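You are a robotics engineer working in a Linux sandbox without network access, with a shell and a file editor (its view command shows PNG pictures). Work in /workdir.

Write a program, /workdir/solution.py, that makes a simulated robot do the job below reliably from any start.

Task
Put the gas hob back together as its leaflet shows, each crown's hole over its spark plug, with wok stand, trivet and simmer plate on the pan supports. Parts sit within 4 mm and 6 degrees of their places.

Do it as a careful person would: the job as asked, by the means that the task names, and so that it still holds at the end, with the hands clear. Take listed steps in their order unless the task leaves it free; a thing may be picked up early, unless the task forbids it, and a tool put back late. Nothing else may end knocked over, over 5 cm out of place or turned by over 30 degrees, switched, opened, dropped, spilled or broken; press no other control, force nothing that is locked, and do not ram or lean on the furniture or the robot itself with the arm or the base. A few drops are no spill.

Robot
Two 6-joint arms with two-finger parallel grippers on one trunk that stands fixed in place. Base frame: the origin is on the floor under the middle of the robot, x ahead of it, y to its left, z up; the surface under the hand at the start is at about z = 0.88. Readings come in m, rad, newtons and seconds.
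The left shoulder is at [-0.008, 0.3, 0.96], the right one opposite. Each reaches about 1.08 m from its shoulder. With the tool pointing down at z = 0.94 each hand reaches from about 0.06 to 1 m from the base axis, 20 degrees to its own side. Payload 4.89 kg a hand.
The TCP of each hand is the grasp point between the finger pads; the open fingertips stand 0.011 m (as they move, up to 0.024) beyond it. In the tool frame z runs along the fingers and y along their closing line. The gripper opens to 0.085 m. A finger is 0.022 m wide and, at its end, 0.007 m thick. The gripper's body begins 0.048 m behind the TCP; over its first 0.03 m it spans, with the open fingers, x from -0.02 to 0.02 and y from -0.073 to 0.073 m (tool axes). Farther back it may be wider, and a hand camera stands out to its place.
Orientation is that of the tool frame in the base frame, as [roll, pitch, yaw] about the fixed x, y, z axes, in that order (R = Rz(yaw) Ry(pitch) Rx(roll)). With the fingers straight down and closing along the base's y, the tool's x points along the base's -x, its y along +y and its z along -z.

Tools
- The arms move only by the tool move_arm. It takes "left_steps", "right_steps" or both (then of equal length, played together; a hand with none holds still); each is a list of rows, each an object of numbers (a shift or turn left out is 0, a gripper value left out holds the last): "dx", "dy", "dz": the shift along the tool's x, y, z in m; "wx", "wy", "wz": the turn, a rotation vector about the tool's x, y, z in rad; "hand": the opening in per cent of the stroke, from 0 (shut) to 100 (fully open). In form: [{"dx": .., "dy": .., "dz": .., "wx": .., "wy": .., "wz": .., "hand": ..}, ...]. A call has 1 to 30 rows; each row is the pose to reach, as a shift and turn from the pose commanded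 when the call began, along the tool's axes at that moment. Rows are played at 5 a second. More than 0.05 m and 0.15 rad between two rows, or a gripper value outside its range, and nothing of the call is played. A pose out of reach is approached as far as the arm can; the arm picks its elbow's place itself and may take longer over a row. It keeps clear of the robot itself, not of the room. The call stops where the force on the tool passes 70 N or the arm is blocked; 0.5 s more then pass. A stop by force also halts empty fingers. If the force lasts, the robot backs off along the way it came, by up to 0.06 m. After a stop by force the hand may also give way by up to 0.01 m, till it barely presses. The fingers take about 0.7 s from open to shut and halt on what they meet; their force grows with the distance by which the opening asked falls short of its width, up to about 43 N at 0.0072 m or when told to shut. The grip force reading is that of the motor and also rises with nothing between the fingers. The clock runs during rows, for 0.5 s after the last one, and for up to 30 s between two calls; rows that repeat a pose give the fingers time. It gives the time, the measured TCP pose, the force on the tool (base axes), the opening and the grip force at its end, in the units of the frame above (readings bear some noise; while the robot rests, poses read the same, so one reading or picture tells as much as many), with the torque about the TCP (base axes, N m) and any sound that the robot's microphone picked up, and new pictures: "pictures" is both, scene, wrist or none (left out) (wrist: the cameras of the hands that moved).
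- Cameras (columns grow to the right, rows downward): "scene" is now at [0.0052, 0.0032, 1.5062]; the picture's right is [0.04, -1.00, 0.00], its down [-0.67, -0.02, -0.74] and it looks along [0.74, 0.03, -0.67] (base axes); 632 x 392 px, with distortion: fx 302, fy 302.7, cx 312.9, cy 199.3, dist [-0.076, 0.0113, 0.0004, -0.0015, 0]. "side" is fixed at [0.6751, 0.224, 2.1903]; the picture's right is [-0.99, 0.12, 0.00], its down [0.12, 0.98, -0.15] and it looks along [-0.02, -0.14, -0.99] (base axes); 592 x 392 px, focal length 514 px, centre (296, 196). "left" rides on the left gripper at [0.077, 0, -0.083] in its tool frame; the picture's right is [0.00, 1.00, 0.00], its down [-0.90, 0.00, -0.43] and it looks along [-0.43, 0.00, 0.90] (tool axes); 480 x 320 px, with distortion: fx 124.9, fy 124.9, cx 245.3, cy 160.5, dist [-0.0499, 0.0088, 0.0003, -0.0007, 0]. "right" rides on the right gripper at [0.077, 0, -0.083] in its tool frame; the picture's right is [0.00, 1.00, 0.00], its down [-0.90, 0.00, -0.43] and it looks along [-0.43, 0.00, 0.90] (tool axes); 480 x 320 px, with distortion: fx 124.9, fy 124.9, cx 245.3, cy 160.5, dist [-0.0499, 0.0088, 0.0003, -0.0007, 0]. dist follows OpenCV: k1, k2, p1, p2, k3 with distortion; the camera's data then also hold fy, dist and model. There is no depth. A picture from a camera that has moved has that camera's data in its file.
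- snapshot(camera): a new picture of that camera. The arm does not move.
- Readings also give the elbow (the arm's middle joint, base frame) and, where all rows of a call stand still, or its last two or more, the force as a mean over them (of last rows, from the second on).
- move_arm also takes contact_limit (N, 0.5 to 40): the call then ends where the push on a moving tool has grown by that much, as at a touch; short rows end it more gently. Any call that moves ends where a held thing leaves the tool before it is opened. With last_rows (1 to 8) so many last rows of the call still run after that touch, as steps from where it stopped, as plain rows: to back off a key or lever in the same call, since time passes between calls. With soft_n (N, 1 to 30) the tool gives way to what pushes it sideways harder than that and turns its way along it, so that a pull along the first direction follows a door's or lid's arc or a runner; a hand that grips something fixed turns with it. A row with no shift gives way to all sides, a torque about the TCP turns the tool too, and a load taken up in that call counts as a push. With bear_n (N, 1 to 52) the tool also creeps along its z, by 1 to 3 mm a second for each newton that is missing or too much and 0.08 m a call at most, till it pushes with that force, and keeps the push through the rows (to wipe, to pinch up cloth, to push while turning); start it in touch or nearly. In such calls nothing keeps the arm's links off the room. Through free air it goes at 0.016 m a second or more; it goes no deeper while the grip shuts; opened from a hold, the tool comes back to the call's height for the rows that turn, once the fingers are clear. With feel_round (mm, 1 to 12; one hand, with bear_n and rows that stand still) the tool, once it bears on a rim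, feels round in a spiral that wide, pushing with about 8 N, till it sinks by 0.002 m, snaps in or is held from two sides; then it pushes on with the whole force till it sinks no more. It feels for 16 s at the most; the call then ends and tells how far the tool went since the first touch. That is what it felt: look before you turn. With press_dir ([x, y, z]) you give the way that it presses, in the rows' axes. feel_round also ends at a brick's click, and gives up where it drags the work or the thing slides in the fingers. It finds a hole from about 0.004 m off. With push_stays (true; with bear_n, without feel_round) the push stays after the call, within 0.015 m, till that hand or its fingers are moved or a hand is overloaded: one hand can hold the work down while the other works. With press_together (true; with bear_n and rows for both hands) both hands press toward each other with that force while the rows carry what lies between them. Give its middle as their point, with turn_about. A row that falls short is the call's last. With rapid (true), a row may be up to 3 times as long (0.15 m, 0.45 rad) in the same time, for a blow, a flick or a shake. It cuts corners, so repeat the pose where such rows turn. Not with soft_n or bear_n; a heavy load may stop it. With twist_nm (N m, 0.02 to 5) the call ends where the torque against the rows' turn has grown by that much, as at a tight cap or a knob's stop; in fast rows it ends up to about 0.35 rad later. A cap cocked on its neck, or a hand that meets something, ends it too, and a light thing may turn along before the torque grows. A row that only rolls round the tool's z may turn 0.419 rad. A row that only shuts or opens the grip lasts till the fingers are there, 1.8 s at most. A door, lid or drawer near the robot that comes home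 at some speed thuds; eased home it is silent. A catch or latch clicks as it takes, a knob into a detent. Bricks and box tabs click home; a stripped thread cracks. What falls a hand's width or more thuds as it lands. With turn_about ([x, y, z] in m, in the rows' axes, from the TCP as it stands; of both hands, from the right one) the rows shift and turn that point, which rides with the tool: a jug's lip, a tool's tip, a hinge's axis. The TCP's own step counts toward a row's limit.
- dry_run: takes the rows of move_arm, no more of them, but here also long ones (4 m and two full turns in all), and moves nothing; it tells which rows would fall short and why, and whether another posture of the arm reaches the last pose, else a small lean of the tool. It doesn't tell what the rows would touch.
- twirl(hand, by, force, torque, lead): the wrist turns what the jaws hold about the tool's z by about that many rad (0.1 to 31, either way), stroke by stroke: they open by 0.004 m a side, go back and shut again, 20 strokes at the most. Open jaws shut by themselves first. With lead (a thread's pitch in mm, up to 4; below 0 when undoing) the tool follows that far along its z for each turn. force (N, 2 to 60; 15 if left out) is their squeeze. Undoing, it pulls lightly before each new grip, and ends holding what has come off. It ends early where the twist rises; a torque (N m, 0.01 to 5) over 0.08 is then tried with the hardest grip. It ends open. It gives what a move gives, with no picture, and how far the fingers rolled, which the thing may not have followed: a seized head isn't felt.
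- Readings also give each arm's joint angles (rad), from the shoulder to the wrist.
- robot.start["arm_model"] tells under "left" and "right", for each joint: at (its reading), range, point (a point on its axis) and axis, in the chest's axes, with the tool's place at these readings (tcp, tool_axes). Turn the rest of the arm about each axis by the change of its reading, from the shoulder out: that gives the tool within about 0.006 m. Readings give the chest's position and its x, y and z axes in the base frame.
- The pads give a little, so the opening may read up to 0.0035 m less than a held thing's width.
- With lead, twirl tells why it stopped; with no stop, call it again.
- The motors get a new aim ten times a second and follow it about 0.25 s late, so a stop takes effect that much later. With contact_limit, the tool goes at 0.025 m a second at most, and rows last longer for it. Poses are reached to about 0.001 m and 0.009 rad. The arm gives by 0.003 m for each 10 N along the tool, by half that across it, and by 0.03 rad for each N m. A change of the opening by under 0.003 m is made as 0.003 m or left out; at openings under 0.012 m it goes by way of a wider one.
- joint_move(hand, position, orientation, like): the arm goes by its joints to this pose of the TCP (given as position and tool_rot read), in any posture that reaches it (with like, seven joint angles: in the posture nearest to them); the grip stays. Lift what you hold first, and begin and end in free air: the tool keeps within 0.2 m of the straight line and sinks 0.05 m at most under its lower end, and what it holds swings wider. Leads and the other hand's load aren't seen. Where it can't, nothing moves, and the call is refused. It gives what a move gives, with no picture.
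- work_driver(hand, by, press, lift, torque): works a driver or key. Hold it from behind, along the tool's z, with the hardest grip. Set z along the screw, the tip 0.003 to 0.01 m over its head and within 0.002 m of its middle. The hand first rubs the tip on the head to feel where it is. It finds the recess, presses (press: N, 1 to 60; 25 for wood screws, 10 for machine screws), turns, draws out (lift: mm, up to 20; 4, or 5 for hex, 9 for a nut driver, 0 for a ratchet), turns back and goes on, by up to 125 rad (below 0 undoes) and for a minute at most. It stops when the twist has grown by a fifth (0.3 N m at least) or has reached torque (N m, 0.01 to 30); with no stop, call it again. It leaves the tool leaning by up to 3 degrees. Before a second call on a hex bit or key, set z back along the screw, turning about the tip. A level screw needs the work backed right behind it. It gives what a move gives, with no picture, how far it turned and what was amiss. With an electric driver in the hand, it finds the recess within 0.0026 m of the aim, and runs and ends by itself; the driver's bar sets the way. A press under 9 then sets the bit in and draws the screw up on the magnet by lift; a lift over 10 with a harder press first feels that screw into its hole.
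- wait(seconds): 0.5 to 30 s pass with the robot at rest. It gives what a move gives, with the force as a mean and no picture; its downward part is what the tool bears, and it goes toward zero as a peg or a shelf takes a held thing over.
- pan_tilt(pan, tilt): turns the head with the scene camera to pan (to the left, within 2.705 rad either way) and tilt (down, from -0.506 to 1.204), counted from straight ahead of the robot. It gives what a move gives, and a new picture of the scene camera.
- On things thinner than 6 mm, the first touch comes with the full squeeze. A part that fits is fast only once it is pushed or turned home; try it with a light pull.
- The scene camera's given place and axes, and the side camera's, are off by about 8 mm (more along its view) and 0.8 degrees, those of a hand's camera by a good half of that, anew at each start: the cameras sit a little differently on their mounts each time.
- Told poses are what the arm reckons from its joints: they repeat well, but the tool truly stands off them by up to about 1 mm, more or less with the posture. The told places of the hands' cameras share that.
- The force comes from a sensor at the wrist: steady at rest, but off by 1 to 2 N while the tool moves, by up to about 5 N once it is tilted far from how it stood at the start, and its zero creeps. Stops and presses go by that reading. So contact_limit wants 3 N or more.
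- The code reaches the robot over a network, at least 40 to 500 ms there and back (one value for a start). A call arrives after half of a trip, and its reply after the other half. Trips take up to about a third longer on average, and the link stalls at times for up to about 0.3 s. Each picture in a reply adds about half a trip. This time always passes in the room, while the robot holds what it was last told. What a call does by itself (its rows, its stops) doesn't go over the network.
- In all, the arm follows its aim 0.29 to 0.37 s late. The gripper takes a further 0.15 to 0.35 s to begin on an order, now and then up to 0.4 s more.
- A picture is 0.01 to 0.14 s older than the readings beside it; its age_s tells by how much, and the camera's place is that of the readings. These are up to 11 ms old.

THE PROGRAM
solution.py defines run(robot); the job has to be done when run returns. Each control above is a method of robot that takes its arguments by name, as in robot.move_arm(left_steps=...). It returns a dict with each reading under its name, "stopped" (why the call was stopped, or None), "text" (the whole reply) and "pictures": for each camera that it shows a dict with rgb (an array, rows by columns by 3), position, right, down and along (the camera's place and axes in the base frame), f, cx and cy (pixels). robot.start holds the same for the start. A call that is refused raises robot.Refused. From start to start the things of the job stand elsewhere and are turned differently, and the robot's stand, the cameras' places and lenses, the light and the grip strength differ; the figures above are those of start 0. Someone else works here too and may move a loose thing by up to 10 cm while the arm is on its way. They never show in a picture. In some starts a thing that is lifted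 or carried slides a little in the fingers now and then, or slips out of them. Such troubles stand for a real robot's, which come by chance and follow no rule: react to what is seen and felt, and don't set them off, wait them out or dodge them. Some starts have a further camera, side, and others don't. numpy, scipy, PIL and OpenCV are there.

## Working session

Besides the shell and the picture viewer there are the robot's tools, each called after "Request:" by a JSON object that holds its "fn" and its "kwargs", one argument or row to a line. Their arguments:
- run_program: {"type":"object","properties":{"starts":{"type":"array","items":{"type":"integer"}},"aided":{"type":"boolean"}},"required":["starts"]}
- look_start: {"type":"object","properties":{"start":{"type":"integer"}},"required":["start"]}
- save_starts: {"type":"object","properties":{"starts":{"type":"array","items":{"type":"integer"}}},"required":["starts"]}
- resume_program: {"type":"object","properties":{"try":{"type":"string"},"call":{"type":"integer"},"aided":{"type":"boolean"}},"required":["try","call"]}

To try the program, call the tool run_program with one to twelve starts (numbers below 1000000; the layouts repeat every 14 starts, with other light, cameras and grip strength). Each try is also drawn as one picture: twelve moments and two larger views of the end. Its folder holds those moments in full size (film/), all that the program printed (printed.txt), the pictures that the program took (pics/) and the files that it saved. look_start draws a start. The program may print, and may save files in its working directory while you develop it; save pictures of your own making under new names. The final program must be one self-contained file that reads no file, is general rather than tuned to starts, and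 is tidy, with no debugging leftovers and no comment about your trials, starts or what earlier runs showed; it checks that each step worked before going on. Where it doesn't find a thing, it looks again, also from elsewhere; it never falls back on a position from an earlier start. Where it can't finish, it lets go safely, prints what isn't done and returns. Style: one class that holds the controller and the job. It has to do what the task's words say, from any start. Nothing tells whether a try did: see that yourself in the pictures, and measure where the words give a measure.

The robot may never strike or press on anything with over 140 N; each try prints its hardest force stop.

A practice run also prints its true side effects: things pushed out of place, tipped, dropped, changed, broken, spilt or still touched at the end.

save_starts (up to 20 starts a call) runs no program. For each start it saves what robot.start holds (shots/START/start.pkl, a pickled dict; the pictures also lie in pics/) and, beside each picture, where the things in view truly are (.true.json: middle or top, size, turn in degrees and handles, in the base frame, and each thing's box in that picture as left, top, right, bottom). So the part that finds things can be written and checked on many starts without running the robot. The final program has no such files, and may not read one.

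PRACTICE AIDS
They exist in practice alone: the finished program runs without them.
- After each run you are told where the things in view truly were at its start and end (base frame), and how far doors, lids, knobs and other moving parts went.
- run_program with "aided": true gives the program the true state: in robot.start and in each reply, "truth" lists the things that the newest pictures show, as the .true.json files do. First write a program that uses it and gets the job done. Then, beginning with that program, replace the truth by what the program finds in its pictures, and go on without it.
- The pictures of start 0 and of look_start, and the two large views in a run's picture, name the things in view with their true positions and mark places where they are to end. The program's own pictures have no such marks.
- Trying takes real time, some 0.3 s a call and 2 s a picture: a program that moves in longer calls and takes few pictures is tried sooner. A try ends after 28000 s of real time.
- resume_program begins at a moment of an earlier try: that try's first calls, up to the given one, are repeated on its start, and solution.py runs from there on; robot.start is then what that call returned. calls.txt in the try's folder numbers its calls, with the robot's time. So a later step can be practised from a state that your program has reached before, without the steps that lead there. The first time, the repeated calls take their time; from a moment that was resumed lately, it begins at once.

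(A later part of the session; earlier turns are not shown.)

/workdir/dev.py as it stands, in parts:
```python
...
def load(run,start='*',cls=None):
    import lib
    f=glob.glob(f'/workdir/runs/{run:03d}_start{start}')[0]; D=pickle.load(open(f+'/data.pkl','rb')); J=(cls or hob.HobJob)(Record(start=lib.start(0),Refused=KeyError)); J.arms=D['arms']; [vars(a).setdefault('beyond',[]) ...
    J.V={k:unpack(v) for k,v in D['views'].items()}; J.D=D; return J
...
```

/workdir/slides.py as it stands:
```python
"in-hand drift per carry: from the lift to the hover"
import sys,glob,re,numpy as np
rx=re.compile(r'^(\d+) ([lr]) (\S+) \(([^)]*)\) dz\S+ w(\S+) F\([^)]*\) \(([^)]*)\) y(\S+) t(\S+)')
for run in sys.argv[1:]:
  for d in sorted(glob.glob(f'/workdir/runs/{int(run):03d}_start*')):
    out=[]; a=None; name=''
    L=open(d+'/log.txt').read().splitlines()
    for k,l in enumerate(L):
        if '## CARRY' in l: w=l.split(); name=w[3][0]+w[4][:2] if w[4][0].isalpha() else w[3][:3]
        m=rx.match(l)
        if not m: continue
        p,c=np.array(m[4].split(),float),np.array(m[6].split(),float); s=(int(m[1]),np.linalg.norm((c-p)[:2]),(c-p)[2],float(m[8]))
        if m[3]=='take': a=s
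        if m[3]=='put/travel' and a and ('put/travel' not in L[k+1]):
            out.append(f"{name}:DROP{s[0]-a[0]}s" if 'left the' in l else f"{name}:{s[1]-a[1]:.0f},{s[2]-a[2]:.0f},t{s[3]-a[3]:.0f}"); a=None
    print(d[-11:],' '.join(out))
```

```bash
cd /workdir && cat src/f_carry.py src/g_cap.py
```

```text
    def survey(self, hand, parts):
        """Looks over the counter from several stations and notes where the parts lie."""
        views = [self.look_down(hand, at(station, .4), (-15, 0, 15), (-90, -150, 90, 0)) for station in SURVEY]
        views = [view for view in views if view is not None]
        for part in parts:
            score, place, angle = self.search(part, views, (-.45, .3), (.28, .8))
            if score > part.sure / 2:
                part.place, part.angle = place, angle
        return views

    def look_at(self, hand, part, place):
        """A close view of the part, taken from straight above if the arm can."""
        eye = place + UP * max(.135, part.height + .03 + 1.7 * part.radius)
        for shift in ((0, 0, 0), (-.03, 0, .02), (-.07, -.02, .04), (-.1, -.04, .08)):
            view = self.look_down(hand, eye + shift)
            if view is not None:
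                return view
        raise RuntimeError(f'the {hand} camera cannot get near the {part.name}')

    def locate(self, hand, part):
        """Measures the part from close by, and looks for it if it is no longer where it was."""
        for _ in range(4):
            guess, view = part.place, self.look_at(hand, part, part.place)
            fits = self.fit(part, [view], guess), self.search(part, [view], guess[:2] - .12, guess[:2] + .12)
            score, place, angle = max(fits, key=lambda fit: fit[0])
            if score < part.sure:
                self.survey(hand, [part])
                continue
            part.place, part.angle = place, angle
            if apart(place, guess) < .02:
                return view
        raise RuntimeError(f'the {part.name} is not to be found')

    # ------------------------------------------------------------------ carrying a part

    def stopovers(self, part):
        """Free spots of the counter within reach of an arm that also reaches the part's burner."""
        hands = [hand for hand in HANDS if self.reach(hand, part.goal, down(0)) is not None]
        room = distance_transform_edt(self.worktop & (self.relief(part) < 0)) * MAP_PITCH - part.radius
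        room, table = room[::5, ::5].ravel(), self.table[::5, ::5].reshape(-1, 3)
        spots = []
        for k in np.argsort(.1 * apart(table, part.goal) - np.minimum(room, .03)):
            if room[k] > .008 and all(apart(table[k], spot) > .04 for spot in [part.place, *spots]):
                if any(self.solve(hand, table[k] + .12 * UP, down(0), .2) is not None for hand in hands):
                    spots.append(table[k])
            if len(spots) == 3:
                break
        return spots

    def plan(self, part):
        """The cheapest way to carry the part to its place, or else to a stopover."""
        heights, cloud = self.relief(part), self.cloud(part.hold.opening, 300)
        turns = np.arange(-180, 180, 30) * DEG
        if part.fold:
            turns = wrap(part.goal_angle - part.angle + np.arange(part.fold) * 2 * np.pi / part.fold)
        legs = [(1e-4 * abs(turn), part.goal, turn) for turn in turns]
        detour = .002 * (1 + 4 * part.stops)
        legs += [(detour + 1e-4 * (k + abs(turn)), spot, turn)
                 for k, spot in enumerate(self.stopovers(part)) for turn in np.arange(-180, 180, 60) * DEG]
        picks = [(cost, spin(part.angle) @ p, spin(part.angle) @ R) for cost, p, R in part.hold.poses]
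        picks = [(cost + self.crowding(heights, part.place + p + cloud @ R.T), p, R) for cost, p, R in picks]
        best = Record(cost=.03, hand=None)
        for cost, p, R in sorted(picks, key=lambda pick: pick[0]):
            for hand in HANDS:
                start = cost + 3e-4 * (hand != self.hand)
                if start >= best.cost or self.reach(hand, part.place + p, R) is None:
                    continue
                for extra, goal, turn in legs:
                    put = goal + spin(turn) @ p, spin(turn) @ R
                    if start + extra < best.cost:
                        total = start + extra + self.crowding(heights, put[0] + cloud @ put[1].T)
                        if total < best.cost and self.reach(hand, *put) is not None:
                            best = Record(cost=total, hand=hand, offset=p, axes=R, goal=goal, turn=turn)
        return best

    def approach(self, part):
        """Brings the open fingers over the part, checks that it is still there, and gives the plan."""
        way, view = self.plan(part), None
        while way.hand and (view is None or view.hand != way.hand):
            self.use(way.hand)
            view = self.locate(way.hand, part)
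            way = self.plan(part)
        if not way.hand:
            raise RuntimeError(f'no arm can get at the {part.name}')
        hover = part.place + way.offset + UP * (part.height - part.hold.tip + .018)
        self.travel(way.hand, hover, way.axes, part.hold.opening, pictures='wrist')
        last = self.view(way.hand)
        score, place, _ = self.fit(part, [last], part.place)
        if score < .6 * part.sure or apart(place, part.place) > .004:
            raise RuntimeError(f'the {part.name} has been moved')
        part.place = self.fit(part, [view, last], part.place)[1]
        return way

    def take(self, part, way):
        """Grips the part and lifts it a little."""
        hand, hold, p, R = way.hand, part.hold, part.place + way.offset, way.axes
        closing = tip_length(hold.width) - tip_length(hold.opening)
        self.move(hand, p + UP * (part.height - hold.tip + .003), R)
        if hold.wedge:
            deep = p - hold.wedge * UP
            self.move(hand, deep, R, step=.004, pressing=True)
            self.play(hand, [(deep, spin(a * DEG) @ R) for a in (4, 8, 8, 0, -8, -8, 0) * 2 + (0,)], pressing=True)
        elif hold.tip < .002 and part.place[2] <= GLASS[2]:
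            self.touch(hand, p - UP * (closing + .005), 3)
            floor = self.pose(hand)[0][2] + closing + hold.tip
            if floor > p[2] + .003:
                self.note_obstacle(hand)
            self.move(hand, at(p, floor), R)
        else:
            self.descend(hand, p)
        if not hold.wedge:
            self.grip(hand, hold.squeeze)
        way.offset = at(way.offset, self.pose(hand)[0][2] - part.place[2])
        self.held = part
        self.move(hand, part.place + way.offset + .02 * UP, R, step=.004, pressing=True,
                  pictures='wrist' if hold.wedge else 'none')
        if not self.holds(hand, part):
            raise RuntimeError(f'the fingers missed the {part.name}')
        if hold.wedge:
            p = self.pose(hand)[0]
            score, place, angle = self.fit(part, [self.view(hand)], p - way.offset)
            self.note('in hand', score, (p - place - way.offset) * 1e3, wrap(angle - part.angle) / DEG)
            if score > part.sure and abs(wrap(angle - part.angle)) < 10 * DEG:
                way.offset, way.turn, part.angle = p - place, way.turn - wrap(angle - part.angle), angle

    def holds(self, hand, part):
        if part.hold.wedge:
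            return self.width(hand) > STROKE + .001
        return abs(self.width(hand) - part.hold.width) < .003

    def put(self, part, way, goal, turn):
        """Carries the held part to the goal and sets it down, feeling round if it rests too high."""
        hand, p, R = way.hand, goal + spin(turn) @ way.offset, spin(turn) @ way.axes
        ring = part.radius * toward(np.linspace(0, 2 * np.pi, 24)) - way.offset
        load = np.vstack([ring, ring - .012 * UP]) @ way.axes
        self.travel(hand, p + .03 * UP, R, clear=max(goal[2] + .03, .055) + part.hold.tip, load=load, pictures='wrist')
        self.view(hand)
        if not self.holds(hand, part):
            raise RuntimeError(f'the {part.name} has slipped out')
        self.move(hand, p + .02 * UP, R)
        self.touch(hand, p - .008 * UP)
        if goal is part.goal:
            if self.pose(hand)[0][2] > p[2] + part.slack:
                self.play(hand, [self.pose(hand)] * 3, bear_n=7, feel_round=4, press_dir=(-R[2]).tolist())
            if self.pose(hand)[0][2] > p[2] + part.slack + .002:
                raise RuntimeError(f'the {part.name} does not go down')
        self.held, part.place, part.angle = None, goal, part.angle + turn
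        p, R = self.pose(hand)
        self.grip(hand, part.hold.release)
        self.slip_off(hand, p + .025 * UP, R)

    def slip_off(self, hand, p, R):
        """Moves slowly away from a part; the stop that comes when it leaves the fingers is expected."""
        try:
            self.move(hand, p, R, step=.004)
        except RuntimeError:
            self.move(hand, p, R, step=.004)

    def sits(self, hand, part):
        """Looks whether the part sits in its place, and notes where it is seen."""
        view = self.look_at(hand, part, part.goal)
        if part.covers:
            crown = self.parts[part.covers]
            rim = crown.goal + crown.height * UP + (crown.radius - .001) * toward(np.linspace(0, 2 * np.pi, 60))
            self.note('check', part.name, np.mean(self.sample(view, rim[None], view.tone) > .25))
            return np.mean(self.sample(view, rim[None], view.tone) > .25) < .1
        model = Record(**SEATED_SHAPES.get(part.name, SHAPES[part.name]))
        score, part.place, part.angle = self.fit(model, [view], part.goal)
        twist = wrap(part.angle - part.goal_angle, 2 * np.pi / part.fold) if part.fold else 0
        self.note('check', part.name, score, (part.place - part.goal)[:2] * 1e3, twist / DEG)
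        return score > model.sure and apart(part.place, part.goal) < .0028 and abs(twist) < 4.5 * DEG

    def carry(self, part):
        """Takes the part to its place, or to a stopover on the way there."""
        way = self.way = self.approach(part)
        self.take(part, way)
        self.put(part, way, way.goal, way.turn)
        if way.goal is not part.goal:
            part.stops += 1
            return
        part.done = self.sits(way.hand, part)
        if not part.done and part.covers:
            self.nudge(way.hand, part)
            part.done = self.sits(way.hand, part)
        if not part.done:
            raise RuntimeError(f'the {part.name} does not sit right')

    # ------------------------------------------------------------------ the large cap

    def push_to_edge(self, part):
        """Slides the cap in the V of half open fingers to the left edge of the glass, in the right arm's reach."""
        heights, cloud, opening = self.relief(part), self.cloud(.05, 100), .05
        back, z = np.sqrt(part.radius ** 2 - (opening / 2) ** 2) + .011, .001 + tip_length(opening)
        disc = part.radius * toward(np.linspace(0, 2 * np.pi, 60))
        pushes = []
        for x in np.r_[part.place[0], np.arange(-.17, .1, .015)]:
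            end = np.array([x, GLASS[1] + part.radius + .001, 0])
            if self.solve('right', end + [.01, part.radius + .005, .02], rolled(12.5 * DEG), .15) is None:
                continue
            if apart(end, part.place) < .004:
                return
            heading = np.arctan2(*(end - part.place)[1::-1])
            way = np.linspace(part.place - .008 * toward(heading), end, 12)
            tools = way - back * toward(heading) + z * UP
            for hand, R in product(HANDS, (down(heading), down(heading + np.pi))):
                if self.reach(hand, tools[0], R) is not None and self.reach(hand, tools[-1], R) is not None:
                    cost = self.crowding(heights, tools[:, None] + cloud @ R.T) + self.crowding(heights, way[:, None] + disc)
                    pushes.append((cost + .002 * (hand != self.hand) + .02 * apart(end, part.place), hand, tools, R, end))
        if not pushes:
            raise RuntimeError(f'no arm can get at the {part.name}')
        cost, hand, tools, R, end = min(pushes, key=lambda push: push[0])
        self.note('push', hand, cost * 1e3, end * 1e3)
        self.use(hand)
        self.travel(hand, tools[0] + .02 * UP, R, opening)
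        self.descend(hand, tools[0])
        self.touch(hand, tools[-1], 6, .005)
        part.place = end
        self.move(hand, self.pose(hand)[0] + (tools[0] - tools[-1]) * .004 / apart(tools[0], tools[-1]) + .02 * UP)

    def upend(self, hand, part):
        """Tips the cap up against the edge of the glass with one fingertip, and pinches it by its faces."""
        opening, across, R = part.hold.opening, 2 * part.radius, rolled(12.5 * DEG)
        tip = np.array([0, opening / 2, tip_length(opening)])
        start = part.place + [0, part.radius + .004, 0] - R @ tip
        self.travel(hand, start + .02 * UP, R, opening)
        self.move(hand, start + .008 * UP, R)
        if not self.touch(hand, start - .005 * UP, 3) or self.pose(hand)[0][2] > start[2] + .003:
            raise RuntimeError(f'the counter beside the {part.name} is not free')
        if not self.touch(hand, self.pose(hand)[0] - [0, .014, 0]):
            raise RuntimeError(f'the {part.name} is not at the edge of the glass')
        pivot = self.pose(hand)[0] + R @ tip - [0, across, 0]
        self.move(hand, self.pose(hand)[0] - [0, .0028, 0], R, step=.002)
        slopes = np.linspace(0, 100 * DEG, 51)
        turns = np.array([rolled(a) for a in np.interp(slopes, [15 * DEG, 95 * DEG], [12.5 * DEG, -40 * DEG])])
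        rays = np.c_[0 * slopes, np.cos(slopes), np.sin(slopes)]
        points = pivot + (across - .0028 - .001 * rays[:, 2:]) * rays - turns @ tip
        for piece, step in ((slice(4), .002), (slice(3, None), .005)):
            self.follow(hand, points[piece], Rotation.from_matrix(turns[piece]), step=step, turn=.04, pressing=True)
        self.slip_off(hand, points[-1] + .006 * UP, turns[-1])
        R = rolled(-13 * DEG)
        self.move(hand, pivot + [0, .0025, 0] - (across - .025 + tip_length(.005)) * R[:, 2], R, step=.005, turn=.08)
        self.grip(hand, 0)
        self.held = part
        self.move(hand, self.pose(hand)[0] + .05 * UP, R, step=.006)
        if not self.holds(hand, part):
            raise RuntimeError(f'the fingers missed the {part.name}')

    def lay(self, hand, part):
        """Rests the far rim of the pinched cap on its crown, and draws the lower finger out from under it."""
        R, opening = rolled(65 * DEG), .02
        p = part.goal - [0, part.radius - .003, 0] - R @ [0, .0025, .1017]
        disc = part.radius * toward(np.linspace(0, 2 * np.pi, 24))[:, [0, 2, 1]] + [0, 0, .052]
        self.travel(hand, p + .04 * UP, R, clear=.125, load=disc, step=.03, turn=.1, pictures='wrist')
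        self.view(hand)
        self.move(hand, p + .015 * UP, R, step=.01)
        if not self.holds(hand, part) or not self.touch(hand, p - .012 * UP, 3):
            raise RuntimeError(f'the {part.name} has slipped out')
        self.held, part.place = None, part.goal
        self.grip(hand, opening)
        tips = part.goal + np.array([(0, .036, .012), (0, .043, .007), (0, .047, 0), (0, .056, -.002), (0, .07, 0)])
        for tip in tips:
            self.slip_off(hand, tip - R @ [0, opening / 2, tip_length(opening)], R)
        self.rise(hand, .12)

    def nudge(self, hand, part):
        """Centres a cap that lies on its crown by pushing it from four sides with the shut fingers."""
        for u in toward(np.array([-90, 180, 90, 0]) * DEG):
            end = part.goal + u * (part.radius + abs(u) @ [.007, .011, 0]) + UP * (tip_length(0) - .001)
            poses = [(end + u * (abs(u) @ [.009, .016, 0]), down(side * np.pi / 2)) for side in (1, -1)]
            p, R = self.hover(hand, poses, 0, part, .012, clear=part.goal[2] + .015)
            if not self.touch(hand, p, 3, .003):
                self.touch(hand, end, 3)
                self.move(hand, p + .012 * UP, R)

    def carry_large_cap(self, part):
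        """The cap is wider than the fingers open, so it has to be stood on its rim to be gripped."""
        self.way = None
        self.locate(self.hand, part)
        if part.place[2] < part.goal[2]:
            self.push_to_edge(part)
            self.use('right')
            self.locate('right', part)
            if abs(part.place[1] - GLASS[1] - part.radius) > .006:
                raise RuntimeError(f'the {part.name} is not at the edge of the glass')
            self.upend('right', part)
            self.lay('right', part)
        self.nudge('right', part)
        part.done = self.sits('right', part)
        if not part.done:
            raise RuntimeError(f'the {part.name} does not sit right')
```

```bash
cd /workdir && cat src/h_supports.py src/i_job.py devjob.py rep.py dev.py
```

```text
    # ------------------------------------------------------------------ the pan supports

    @staticmethod
    def frame_pairs():
        """Points on and beside the bars of a support's frame, in its own axes."""
        bars = [((x, y, 0), (side, 0, 0)) for x in (-FRAME[0], CROSSBAR)
                for y in np.linspace(-.12, .12, 13) for side in (1, -1)]
        bars += [((x, y, 0), (0, side, 0)) for y in (-FRAME[1], FRAME[1])
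                 for x in np.linspace(-.19, .15, 15) for side in (1, -1)]
        points, outward = np.array(bars).transpose(1, 0, 2)
        return np.vstack([points + .003 * outward, points + .008 * outward])

    def fit_leaning(self, views, y):
        """The match, the middle of the top bar and the lean of a support that stands near y."""
        pairs = self.frame_pairs() + [FRAME[0], 0, 0]

        def tops(trials):
            return np.c_[trials[:, :2], .008 + 2 * FRAME[0] * np.cos(trials[:, 2])]

        def scores(trials):
            turns = Rotation.from_euler('yz', trials[:, 2:] + [np.pi / 2, 0]).as_matrix()
            return self.contrast(views, tops(trials)[:, None] + pairs @ turns.transpose(0, 2, 1), np.ones(len(pairs) // 2))

        trials = np.array(list(product(np.arange(.28, .4, .007), y + np.arange(-.1, .1, .004), np.array([8, 14, 20]) * DEG, [0])))
        best, steps = trials[scores(trials).argmax()], np.array(list(product((0, -1, 1), repeat=4)))
        for size in np.repeat([.003, .0015, .0007], 5):
            trials = best + size * steps * [1, 1, 4, 6]
            best = trials[scores(trials).argmax()]
        return scores(best[None])[0], tops(best[None])[0], best[2]

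    def swing_path(self, hand, support, top, lean):
        """The tool's path that lets a support down like a lid; its top bar rolls between the pads."""
        slope = np.linspace(np.pi / 2 + lean, 3 * DEG, 41)
        rays = np.c_[-np.cos(slope), 0 * slope, np.sin(slope)]
        low = np.maximum(np.cos(slope), 0)[:, None]
        steer = np.clip(support.goal[1] - top[1], -.012, .012)
        bars = top - .39 * rays[0] + (.39 + .012 * low) * rays + low * [0, steer, .008]
        leans = np.interp(slope, [5 * DEG, 62 * DEG], [0, 83 * DEG])
        x, y, _ = top - self.to_hob(hand, self.arms[hand].points[0], np.eye(3))[0]
        for handle, side in product(support.handles, (-1, 1)):
            headings = np.interp(slope, [75 * DEG, 95 * DEG], [0, .8 * np.arctan2(y + handle, x)])
            turns = np.array([down(*angles) @ spin(side * np.pi / 2) for angles in zip(headings, leans)])
            points = bars + [0, handle, 0] - .008 * turns[:, :, 2]
            if all(self.solve(hand, p, R, .12) is not None for p, R in zip(points[::5], turns[::5])):
                return points, turns
        raise RuntimeError(f'the {hand} arm cannot swing the {support.name}')

    def lower_support(self, hand, support):
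        """Takes a leaning support by its top bar and lays it down on the hob."""
        y = support.goal[1]
        points, turns = self.swing_path(hand, support, np.array([.335, y - .01, .39]), 14 * DEG)
        self.travel(hand, np.array([0, y, .24]), turns[26], .04, clear=.12)
        views = [self.look(hand, np.array([x, points[0, 1], z]), turns[0]) for x, z in ((.14, .35), (.2, .4))]
        score, top, lean = self.fit_leaning(views, y)
        self.note('leaning', score, top * 1e3, lean / DEG)
        if score < .3:
            self.move(hand, np.array([0, y, .24]), turns[26])
            return
        points, turns = self.swing_path(hand, support, top, lean)
        self.move(hand, points[0] - .04 * turns[0][:, 2], turns[0])
        self.touch(hand, points[0], step=.005)
        if not .007 < self.grip(hand, 0) < .015:
            self.grip(hand, .04)
            self.move(hand, points[0] - .1 * turns[0][:, 2], turns[0], step=.02)
            raise RuntimeError(f'the fingers missed the {support.name}')
        hinge = top[0] - 2 * FRAME[0] * np.sin(lean)
        support.place = np.array([hinge - FRAME[0] - .004, (top[1] + support.goal[1]) / 2, 0])
        self.follow(hand, points, Rotation.from_matrix(turns), step=.02, turn=.07)
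        self.touch(hand, at(points[-1], .01), 18)
        self.grip(hand, .022)
        self.rise(hand, .1, .02)

    def pinch(self, hand, support, point, heading):
        """Shuts the fingers on a bar of a lying support; the hand gives way, and so measures where it lies."""
        for shift in (0, .025, -.025):
            R = down(heading * DEG + support.goal_angle)
            across = R[:, 1]
            p = support.place + spin(support.goal_angle) @ point + tip_length(.009) * UP
            poses = [(p + shift * across, R), (p + shift * across, spin(np.pi) @ R)]
            start, R = self.hover(hand, poses, .04, above=.06 - point[2], clear=.06)
            blocked = self.touch(hand, start, 5, .005) and self.pose(hand)[0][2] > start[2] + .004
            if not blocked:
                self.play(hand, [self.pose(hand)] * 8, 0, soft_n=2)
                if .005 < self.width(hand) < .012:
                    support.place = support.place + across * (across @ (self.pose(hand)[0] - p))
                    self.note('pinch', support.place * 1e3, rotvec(R.T @ self.pose(hand)[1]) / DEG)
                    return R
                self.grip(hand, .03)
        raise RuntimeError(f'the fingers do not find the {support.name}')

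    def align_support(self, hand, support, goal):
        """Feels where a lying support is and tells whether that is the goal; if not, lifts it there."""
        self.pinch(hand, support, *support.pinches[0])
        self.grip(hand, .03)
        R = self.pinch(hand, support, *support.pinches[1])
        there = apart(support.place, goal) < .0018
        if not there:
            p = self.pose(hand)[0]
            q = at(goal + spin(support.goal_angle) @ support.pinches[1][0], p[2])
            self.move(hand, p + .012 * UP, R, step=.003)
            self.move(hand, q + .012 * UP, R, step=.003, pressing=True)
            self.touch(hand, q - .01 * UP, 12)
            support.place = goal
        self.grip(hand, .03)
        self.rise(hand, .1, .02)
        return there

    def fit_support(self, support):
        """Lays the support down if it still leans, and brings it to its place.

        While its neighbour has yet to come down, it is kept a little farther out.
        """
        self.use('right')
        if support.place is None:
            self.lower_support('right', support)
        if support.place is None:
            support.place = support.goal + [.012, 0, 0]
        if any(other.place is None for other in self.supports):
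            self.align_support('right', support, support.goal + [0, .006 * np.sign(support.goal[1]), 0])
            return
        for _ in range(3):
            support.done = support.done or self.align_support('right', support, support.goal)
        if not support.done:
            raise RuntimeError(f'the {support.name} does not stay in its place')

    # ------------------------------------------------------------------ the job

    def prepare(self):
        """Finds the hob, the parts and what else stands on the counter."""
        self.find_hob()
        self.use('left' if self.solve('left', np.array([0, .45, .1]), down(0), .1) is not None else 'right')
        self.rise(self.hand, .29)
        views = self.survey(self.hand, self.parts.values())
        self.map_obstacles(self.surveyed + views)

    def recover(self):
        """After a step has failed: sets down what is still held, and gets the hand clear."""
        hand, part = self.hand, self.held
        if part is not None and self.holds(hand, part) and self.way:
            self.rise(hand, self.pose(hand)[0][2] + .02, .006)
            self.put(part, self.way, part.place.copy(), 0.)
        elif part is not None:
            p, R = self.pose(hand)
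            self.held, part.place = None, grounded(p - R @ self.way.axes.T @ self.way.offset if self.way else p)
        p, R = self.pose(hand)
        self.move(hand, p, R, min(self.width(hand) + .007, STROKE))
        self.slip_off(hand, p + .03 * UP, R)

    def attempt(self, step, thing):
        """Runs a step on a part or a support, and makes ready for another go if it fails."""
        try:
            return step(thing)
        except self.troubles as trouble:
            self.note('TROUBLE', trouble)
            thing.failures += 1
            if thing.failures > 6:
                raise
        try:
            self.recover()
        except self.troubles as trouble:
            self.note('TROUBLE2', trouble)
            self.recover()

    def fit_all(self, names):
        """Fits the parts, always the one first that is easiest to get at."""
        parts = [self.parts[name] for name in names]
        while not all(part.done for part in parts):
            ready = [part for part in parts if not part.done and (not part.after or self.parts[part.after].done)]
            self.attempt(self.carry, min(ready, key=lambda part: self.plan(part).cost + .002 * part.failures))

    def work(self):
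        self.prepare()
        self.fit_all(CROWNS)
        self.fit_all(CAPS)
        while not self.parts['large cap'].done:
            self.attempt(self.carry_large_cap, self.parts['large cap'])
        while not all(support.done for support in self.supports):
            waiting = [support for support in self.supports if not support.done]
            self.attempt(self.fit_support, min(waiting, key=lambda support: support.place is not None))
        self.fit_all(ACCESSORIES)

    def run(self):
        """Does the job; whatever happens, it ends with empty hands clear of the hob."""
        try:
            self.work()
        except self.troubles as trouble:
            print('Giving up:', trouble)
            with suppress(*self.troubles):
                self.recover()
        with suppress(*self.troubles):
            self.rise(self.hand, .2)
            self.park(self.hand)
        undone = [thing.name for thing in (*self.parts.values(), *self.supports) if not thing.done]
        print('Not in place: ' + ', '.join(undone) if undone else 'The hob is back together.')


def run(robot):
    HobJob(robot).run()
from dev import *
import inspect, traceback, warnings, time
warnings.simplefilter('ignore')
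def f(v,k=1e3,d=1): return '('+' '.join(f'{x*k:.{d}f}' for x in v)+')'
class D(HobJob):
    def __init__(s,robot):
        super().__init__(robot); s.V={}; s.T={}; s.cur=None; s.L=open('log.txt','w',buffering=1); s.t0=time.time()
    def where(s):
        return '/'.join([x.function for x in inspect.stack(0) if x.filename.endswith('hob.py') and x.function not in('play','follow','move','fit_all','carry','run','<listcomp>','look_down','work','attempt','hover','carry_large_cap','fit_support')][::-1][-3:])
    def tr(s,name,hand=None):
        t={t['name']:t for t in s.reply.get('truth',[]) if 'size' in t}.get(tn(name))
        if not t: return '-'
        c=s.K(t['centre']); y=t['yaw']-np.degrees(s.kyaw)
        return f"{f(c)} y{y:.0f} t{t['tilt']}"
    def K(s,c):
        if not hasattr(s,'kyaw'):
            import lib; s.n=int(os.getcwd().split('start')[-1])%14; s.KR,s.Kt=lib.toK(s.n); s.kyaw=np.arctan2(s.KR[1,0],s.KR[0,0])
        return s.KR.T@(np.array(c)-s.Kt)-[.7305,-.39,.88]
    def note(s,*a):
        txt=' '.join(f(x,1) if isinstance(x,np.ndarray) else f'{x:.2f}' if isinstance(x,(float,np.floating)) else str(x) for x in a)
        s.L.write(f"{s.reply['time']:.0f} ## {txt} | {s.tr(s.cur) if s.cur else ''}\n")
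    def play(s,hand,poses,width=None,pressing=False,**o):
        r=super().play(hand,poses,width,pressing,**o); p,R=s.pose(hand)
        s.L.write(f"{s.reply['time']:.0f} {hand[0]} {s.where()} {f(p)} dz{(p[2]-poses[-1][0][2])*1e3:.1f} w{s.width(hand)*1e3:.1f} F{f(s.force(hand),1,0)} {s.tr(s.cur) if s.cur else ''} {'FEEL '+s.reply['text'].split(chr(10))[0][:90] if 'feel_round' in o else ''}{'TOUCH' if r and 'changed by' in r else r or ''}{' SHORT' if not r and np.linalg.norm(p-poses[-1][0])>.006 else ''}\n")
        return r
    def view(s,name):
        v=super().view(name); v.truth={t['name']:t for t in s.reply.get('truth',[]) if 'size' in t}; v.time=s.reply['time']; s.V[f"{len(s.V):03d} {s.cur} {s.where()}"]=pack(v); return v
    def attempt(s,step,part):
        s.cur=part.name; s.note('CARRY',part.name,part.place*1e3 if part.place is not None else ''); r=super().attempt(step,part); s.dump(); return r
    def take(s,part,w):
        s.note('take',w.hand,'cost',w.cost*1e3,'lean',np.degrees(np.arccos(min(1,-w.axes[2,2]))),'seen',part.place*1e3,part.angle/DEG,'to',w.goal*1e3,w.turn/DEG); return super().take(part,w)
    def fit_glass(s,h,V):
        e=super().fit_glass(h,V); a=s.arms[h]; s.note('cal',h,len(V),e,s.K(a.origin)*1e3,(a.yaw-s.kyaw)/DEG); return e
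    def dump(s):
        s.note('real',time.time()-s.t0,time.process_time()); pickle.dump(dict(arms=s.arms,views=s.V,heights=s.heights),open('data.pkl','wb'))
def go(robot,body,cls=D):
    J=cls(robot)
    try: body(J)
    except Exception: print(traceback.format_exc()[-700:])
    finally: J.dump()
def quick(J,hand):
    "skip the survey: places from the saved truth"
    import t13
    J.find_hob(); J.K([0,0,0]); O=t13.setup(J.n); J.heights=O.heights
    for k,P in J.parts.items(): P.place,P.angle=O.parts[k].place,O.parts[k].angle
    J.use(hand)
"summary of a run: troubles, final errors"
import sys,glob,re,json,numpy as np
sys.path.insert(0,'/workdir')
for d in sorted(glob.glob(f'/workdir/runs/{int(sys.argv[1]):03d}_start*')):
    L=open(d+'/log.txt').read().splitlines(); print('==',d.split('/')[-1],L[-1][:40],open(d+'/printed.txt').read()[-300:].strip())
    for l in L:
        if '##' in l and any(k in l for k in sys.argv[2:] or ['TROUBLE','check']): print('  ',l.replace('## ','')[:140])
import sys; sys.path.insert(0,'/workdir')
import pickle, numpy as np, copy, hob, glob, cv2
from hob import *
from lib import save
import os
for _f in "abc":
    if os.getcwd()=="/workdir" and os.path.exists(f"v/{_f}.png"): os.remove(f"v/{_f}.png")
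np.set_printoptions(precision=4,suppress=True,linewidth=170)
def pack(v):
    d=dict(vars(v)); d['rgb']=v.rgb.astype(np.uint8); d['free']=v.free>0; d.pop('gray'); d.pop('tone',0); return d
def unpack(d):
    v=Record(**d); v.rgb=v.rgb.astype(np.float32); v.gray=v.rgb.mean(2); v.free=v.free.astype(np.float32); v.tone=(v.rgb/(.9*np.percentile(v.rgb,90,axis=(0,1)))).min(2).astype(np.float32); return v
def load(run,start='*',cls=None):
    import lib
    f=glob.glob(f'/workdir/runs/{run:03d}_start{start}')[0]; D=pickle.load(open(f+'/data.pkl','rb')); J=(cls or hob.HobJob)(Record(start=lib.start(0),Refused=KeyError)); J.arms=D['arms']; [vars(a).setdefault('beyond',[]) for a in J.arms.values()]; J.start=int(f.split('start')[-1])
    J.V={k:unpack(v) for k,v in D['views'].items()}; J.D=D; return J
def truthH(J,t,hand='right'):
    return J.to_hob(hand,np.array(t['centre'],float),np.eye(3))[0],np.radians(t.get('yaw',0))-J.arms[hand].yaw
TN={'wok ring':'wok burner ring','wok cap':'wok centre cap','trivet':'brass trivet','left support':'left pan support','right support':'right pan support'}
def tn(n): return TN.get(n) or (n.replace(' ',' burner ') if 'crown' in n or n.endswith('cap') else n)
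```

```bash
cd /workdir && cat > t40.py <<'E'
from dev import *
rows=[]
for st in (0,8,9):
    J=load(40,st); ks=[k for k in J.V if 'wok cap' in k]
    print(st,ks[-8:])
    vs=[J.V[k] for k in ks if k.endswith('cap ')or 'look_at' not in k and 'take' not in k]
    vs=[J.V[k] for k in ks[-6:-2]]
    rows.append(np.hstack([255*(v.rgb/255)**.5 for v in vs]))
cv2.imwrite('v/a.png',np.vstack(rows)[:,:,::-1].astype(np.uint8))
E
python t40.py; python slides.py 39 | head -60
```

```text
0 ['016 wok cap look_at', '017 wok cap look_at', '018 wok cap ', '019 wok cap ', '020 wok cap ', '021 wok cap ', '022 wok cap look_at', '023 wok cap put']
8 ['016 wok cap look_at', '017 wok cap look_at', '018 wok cap ', '019 wok cap ', '020 wok cap ', '021 wok cap ', '022 wok cap look_at', '023 wok cap put']
9 ['015 wok cap look_at', '016 wok cap look_at', '017 wok cap ', '018 wok cap ', '019 wok cap ', '020 wok cap ', '021 wok cap look_at', '022 wok cap put']
/039_start0 wcr:0,1,t0 scr:2,-0,t2 lcr:1,-0,t0 mcr:0,0,t0 mcr:0,-0,t0 mca:-0,0,t0 wri:-1,0,t0 wca:DROP3s sca:-1,0,t0
/039_start2 wcr:DROP2s scr:1,-1,t0 mcr:-0,-0,t0 mcr:0,-0,t0 wcr:0,-0,t0 lcr:-0,0,t0 lcr:-0,0,t0 wri:DROP1s mca:-0,0,t0 wri:-0,-0,t0 sca:0,-0,t0 sca:DROP3s
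/039_start3 wcr:0,-0,t1 scr:-0,0,t-1 mcr:0,1,t-1 mcr:0,0,t0 lcr:0,0,t0 lcr:1,-1,t0 wri:0,0,t1 sca:1,-2,t2 mca:DROP3s
/039_start9 wcr:-1,-0,t0 mcr:DROP2s scr:1,1,t0 mcr:-0,-0,t0 lcr:-1,0,t0 mca:DROP3s sca:0,0,t0 wri:1,-1,t0
```

View /workdir/v/a.png

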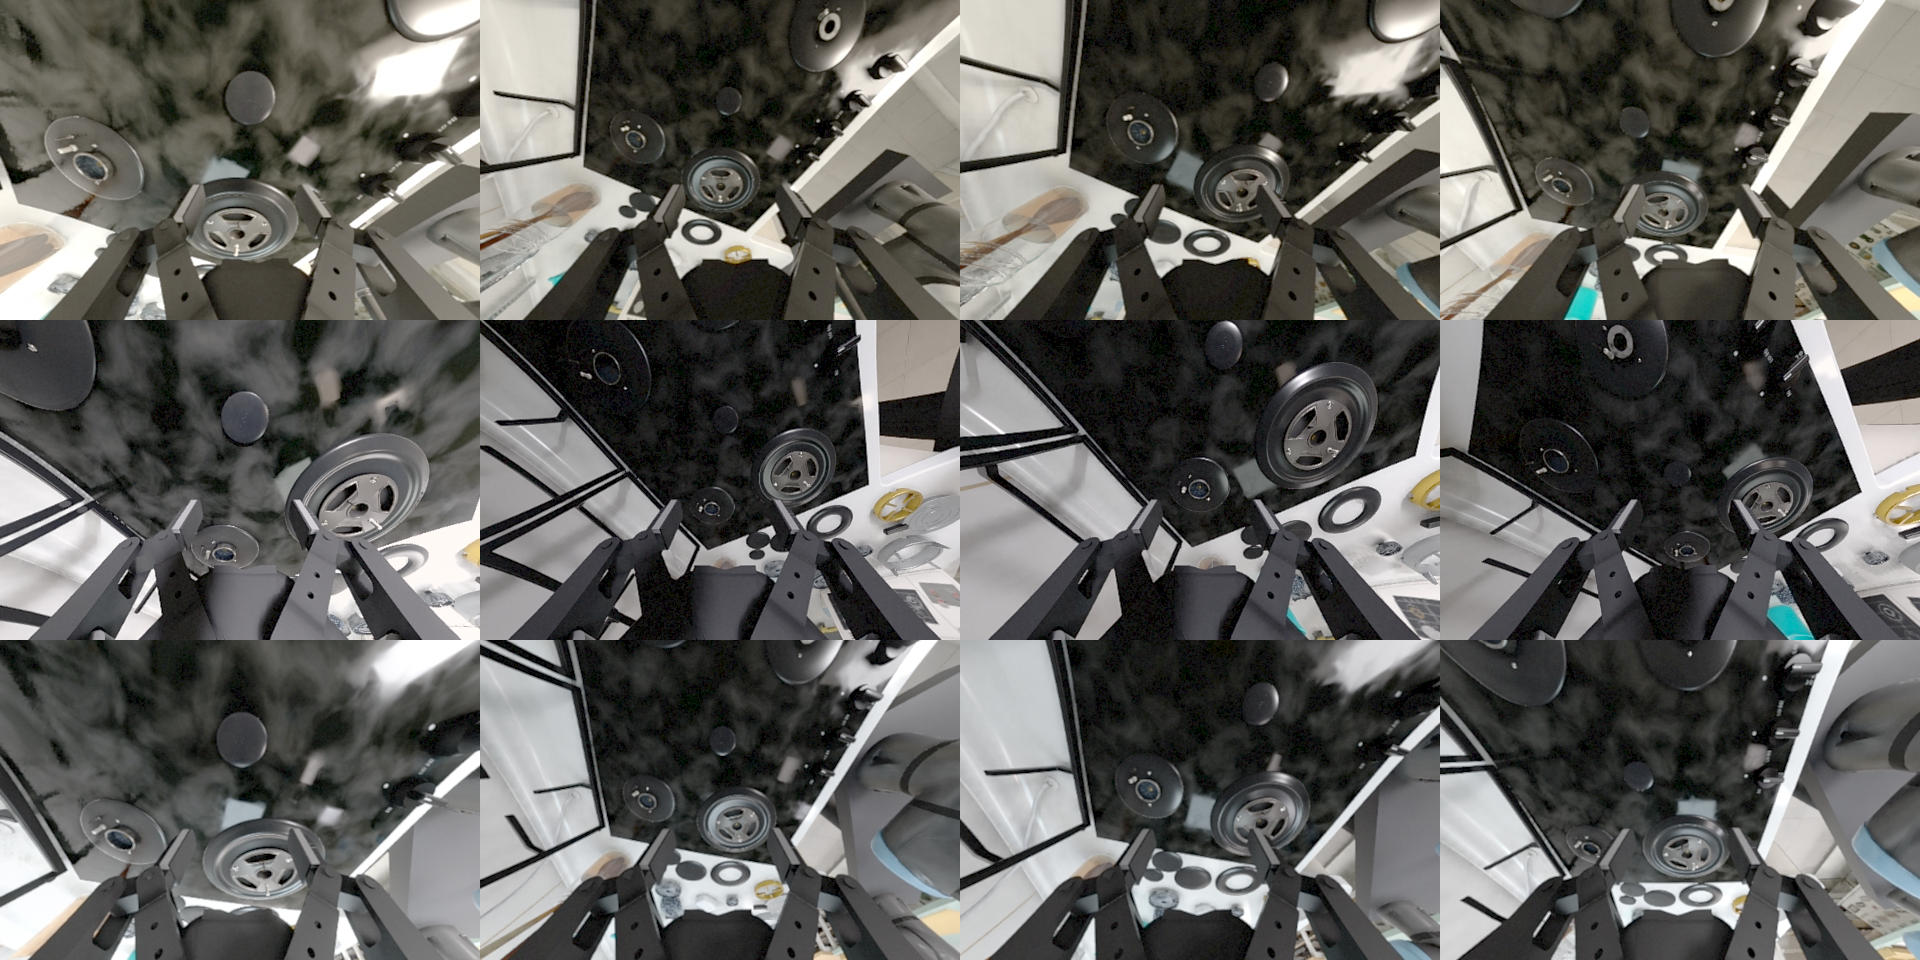

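```bash
cd /workdir; ls; cat slides.py
```

```text
__pycache__
build.py
cal.py
dev.py
devjob.py
ds.py
ed.py
hob.py
lay.py
leaf_fit.pkl
leaf_top.npy
lib.py
m0right.npy
mock.py
mont.py
pics
rep.py
runs
shots
slides.py
solution.py
src
src_ctx5
start0
t1.py
t10.py
t11.py
t12.py
t13.py
t14.py
t15.py
t16.py
t2.py
t3.py
t4.py
t40.py
t5.py
t6.py
t7.py
t8.py
t9.py
tab.py
v
"in-hand drift per carry: from the lift to the hover"
import sys,glob,re,numpy as np
rx=re.compile(r'^(\d+) ([lr]) (\S+) \(([^)]*)\) dz\S+ w(\S+) F\([^)]*\) \(([^)]*)\) y(\S+) t(\S+)')
for run in sys.argv[1:]:
  for d in sorted(glob.glob(f'/workdir/runs/{int(run):03d}_start*')):
    out=[]; a=None; name=''
    L=open(d+'/log.txt').read().splitlines()
    for k,l in enumerate(L):
        if '## CARRY' in l: w=l.split(); name=w[3][0]+w[4][:2] if w[4][0].isalpha() else w[3][:3]
        m=rx.match(l)
        if not m: continue
        p,c=np.array(m[4].split(),float),np.array(m[6].split(),float); s=(int(m[1]),np.linalg.norm((c-p)[:2]),(c-p)[2],float(m[8]))
        if m[3]=='take': a=s
        if m[3]=='put/travel' and a and ('put/travel' not in L[k+1]):
            out.append(f"{name}:DROP{s[0]-a[0]}s" if 'left the' in l else f"{name}:{s[1]-a[1]:.0f},{s[2]-a[2]:.0f},t{s[3]-a[3]:.0f}"); a=None
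    print(d[-11:],' '.join(out))
```

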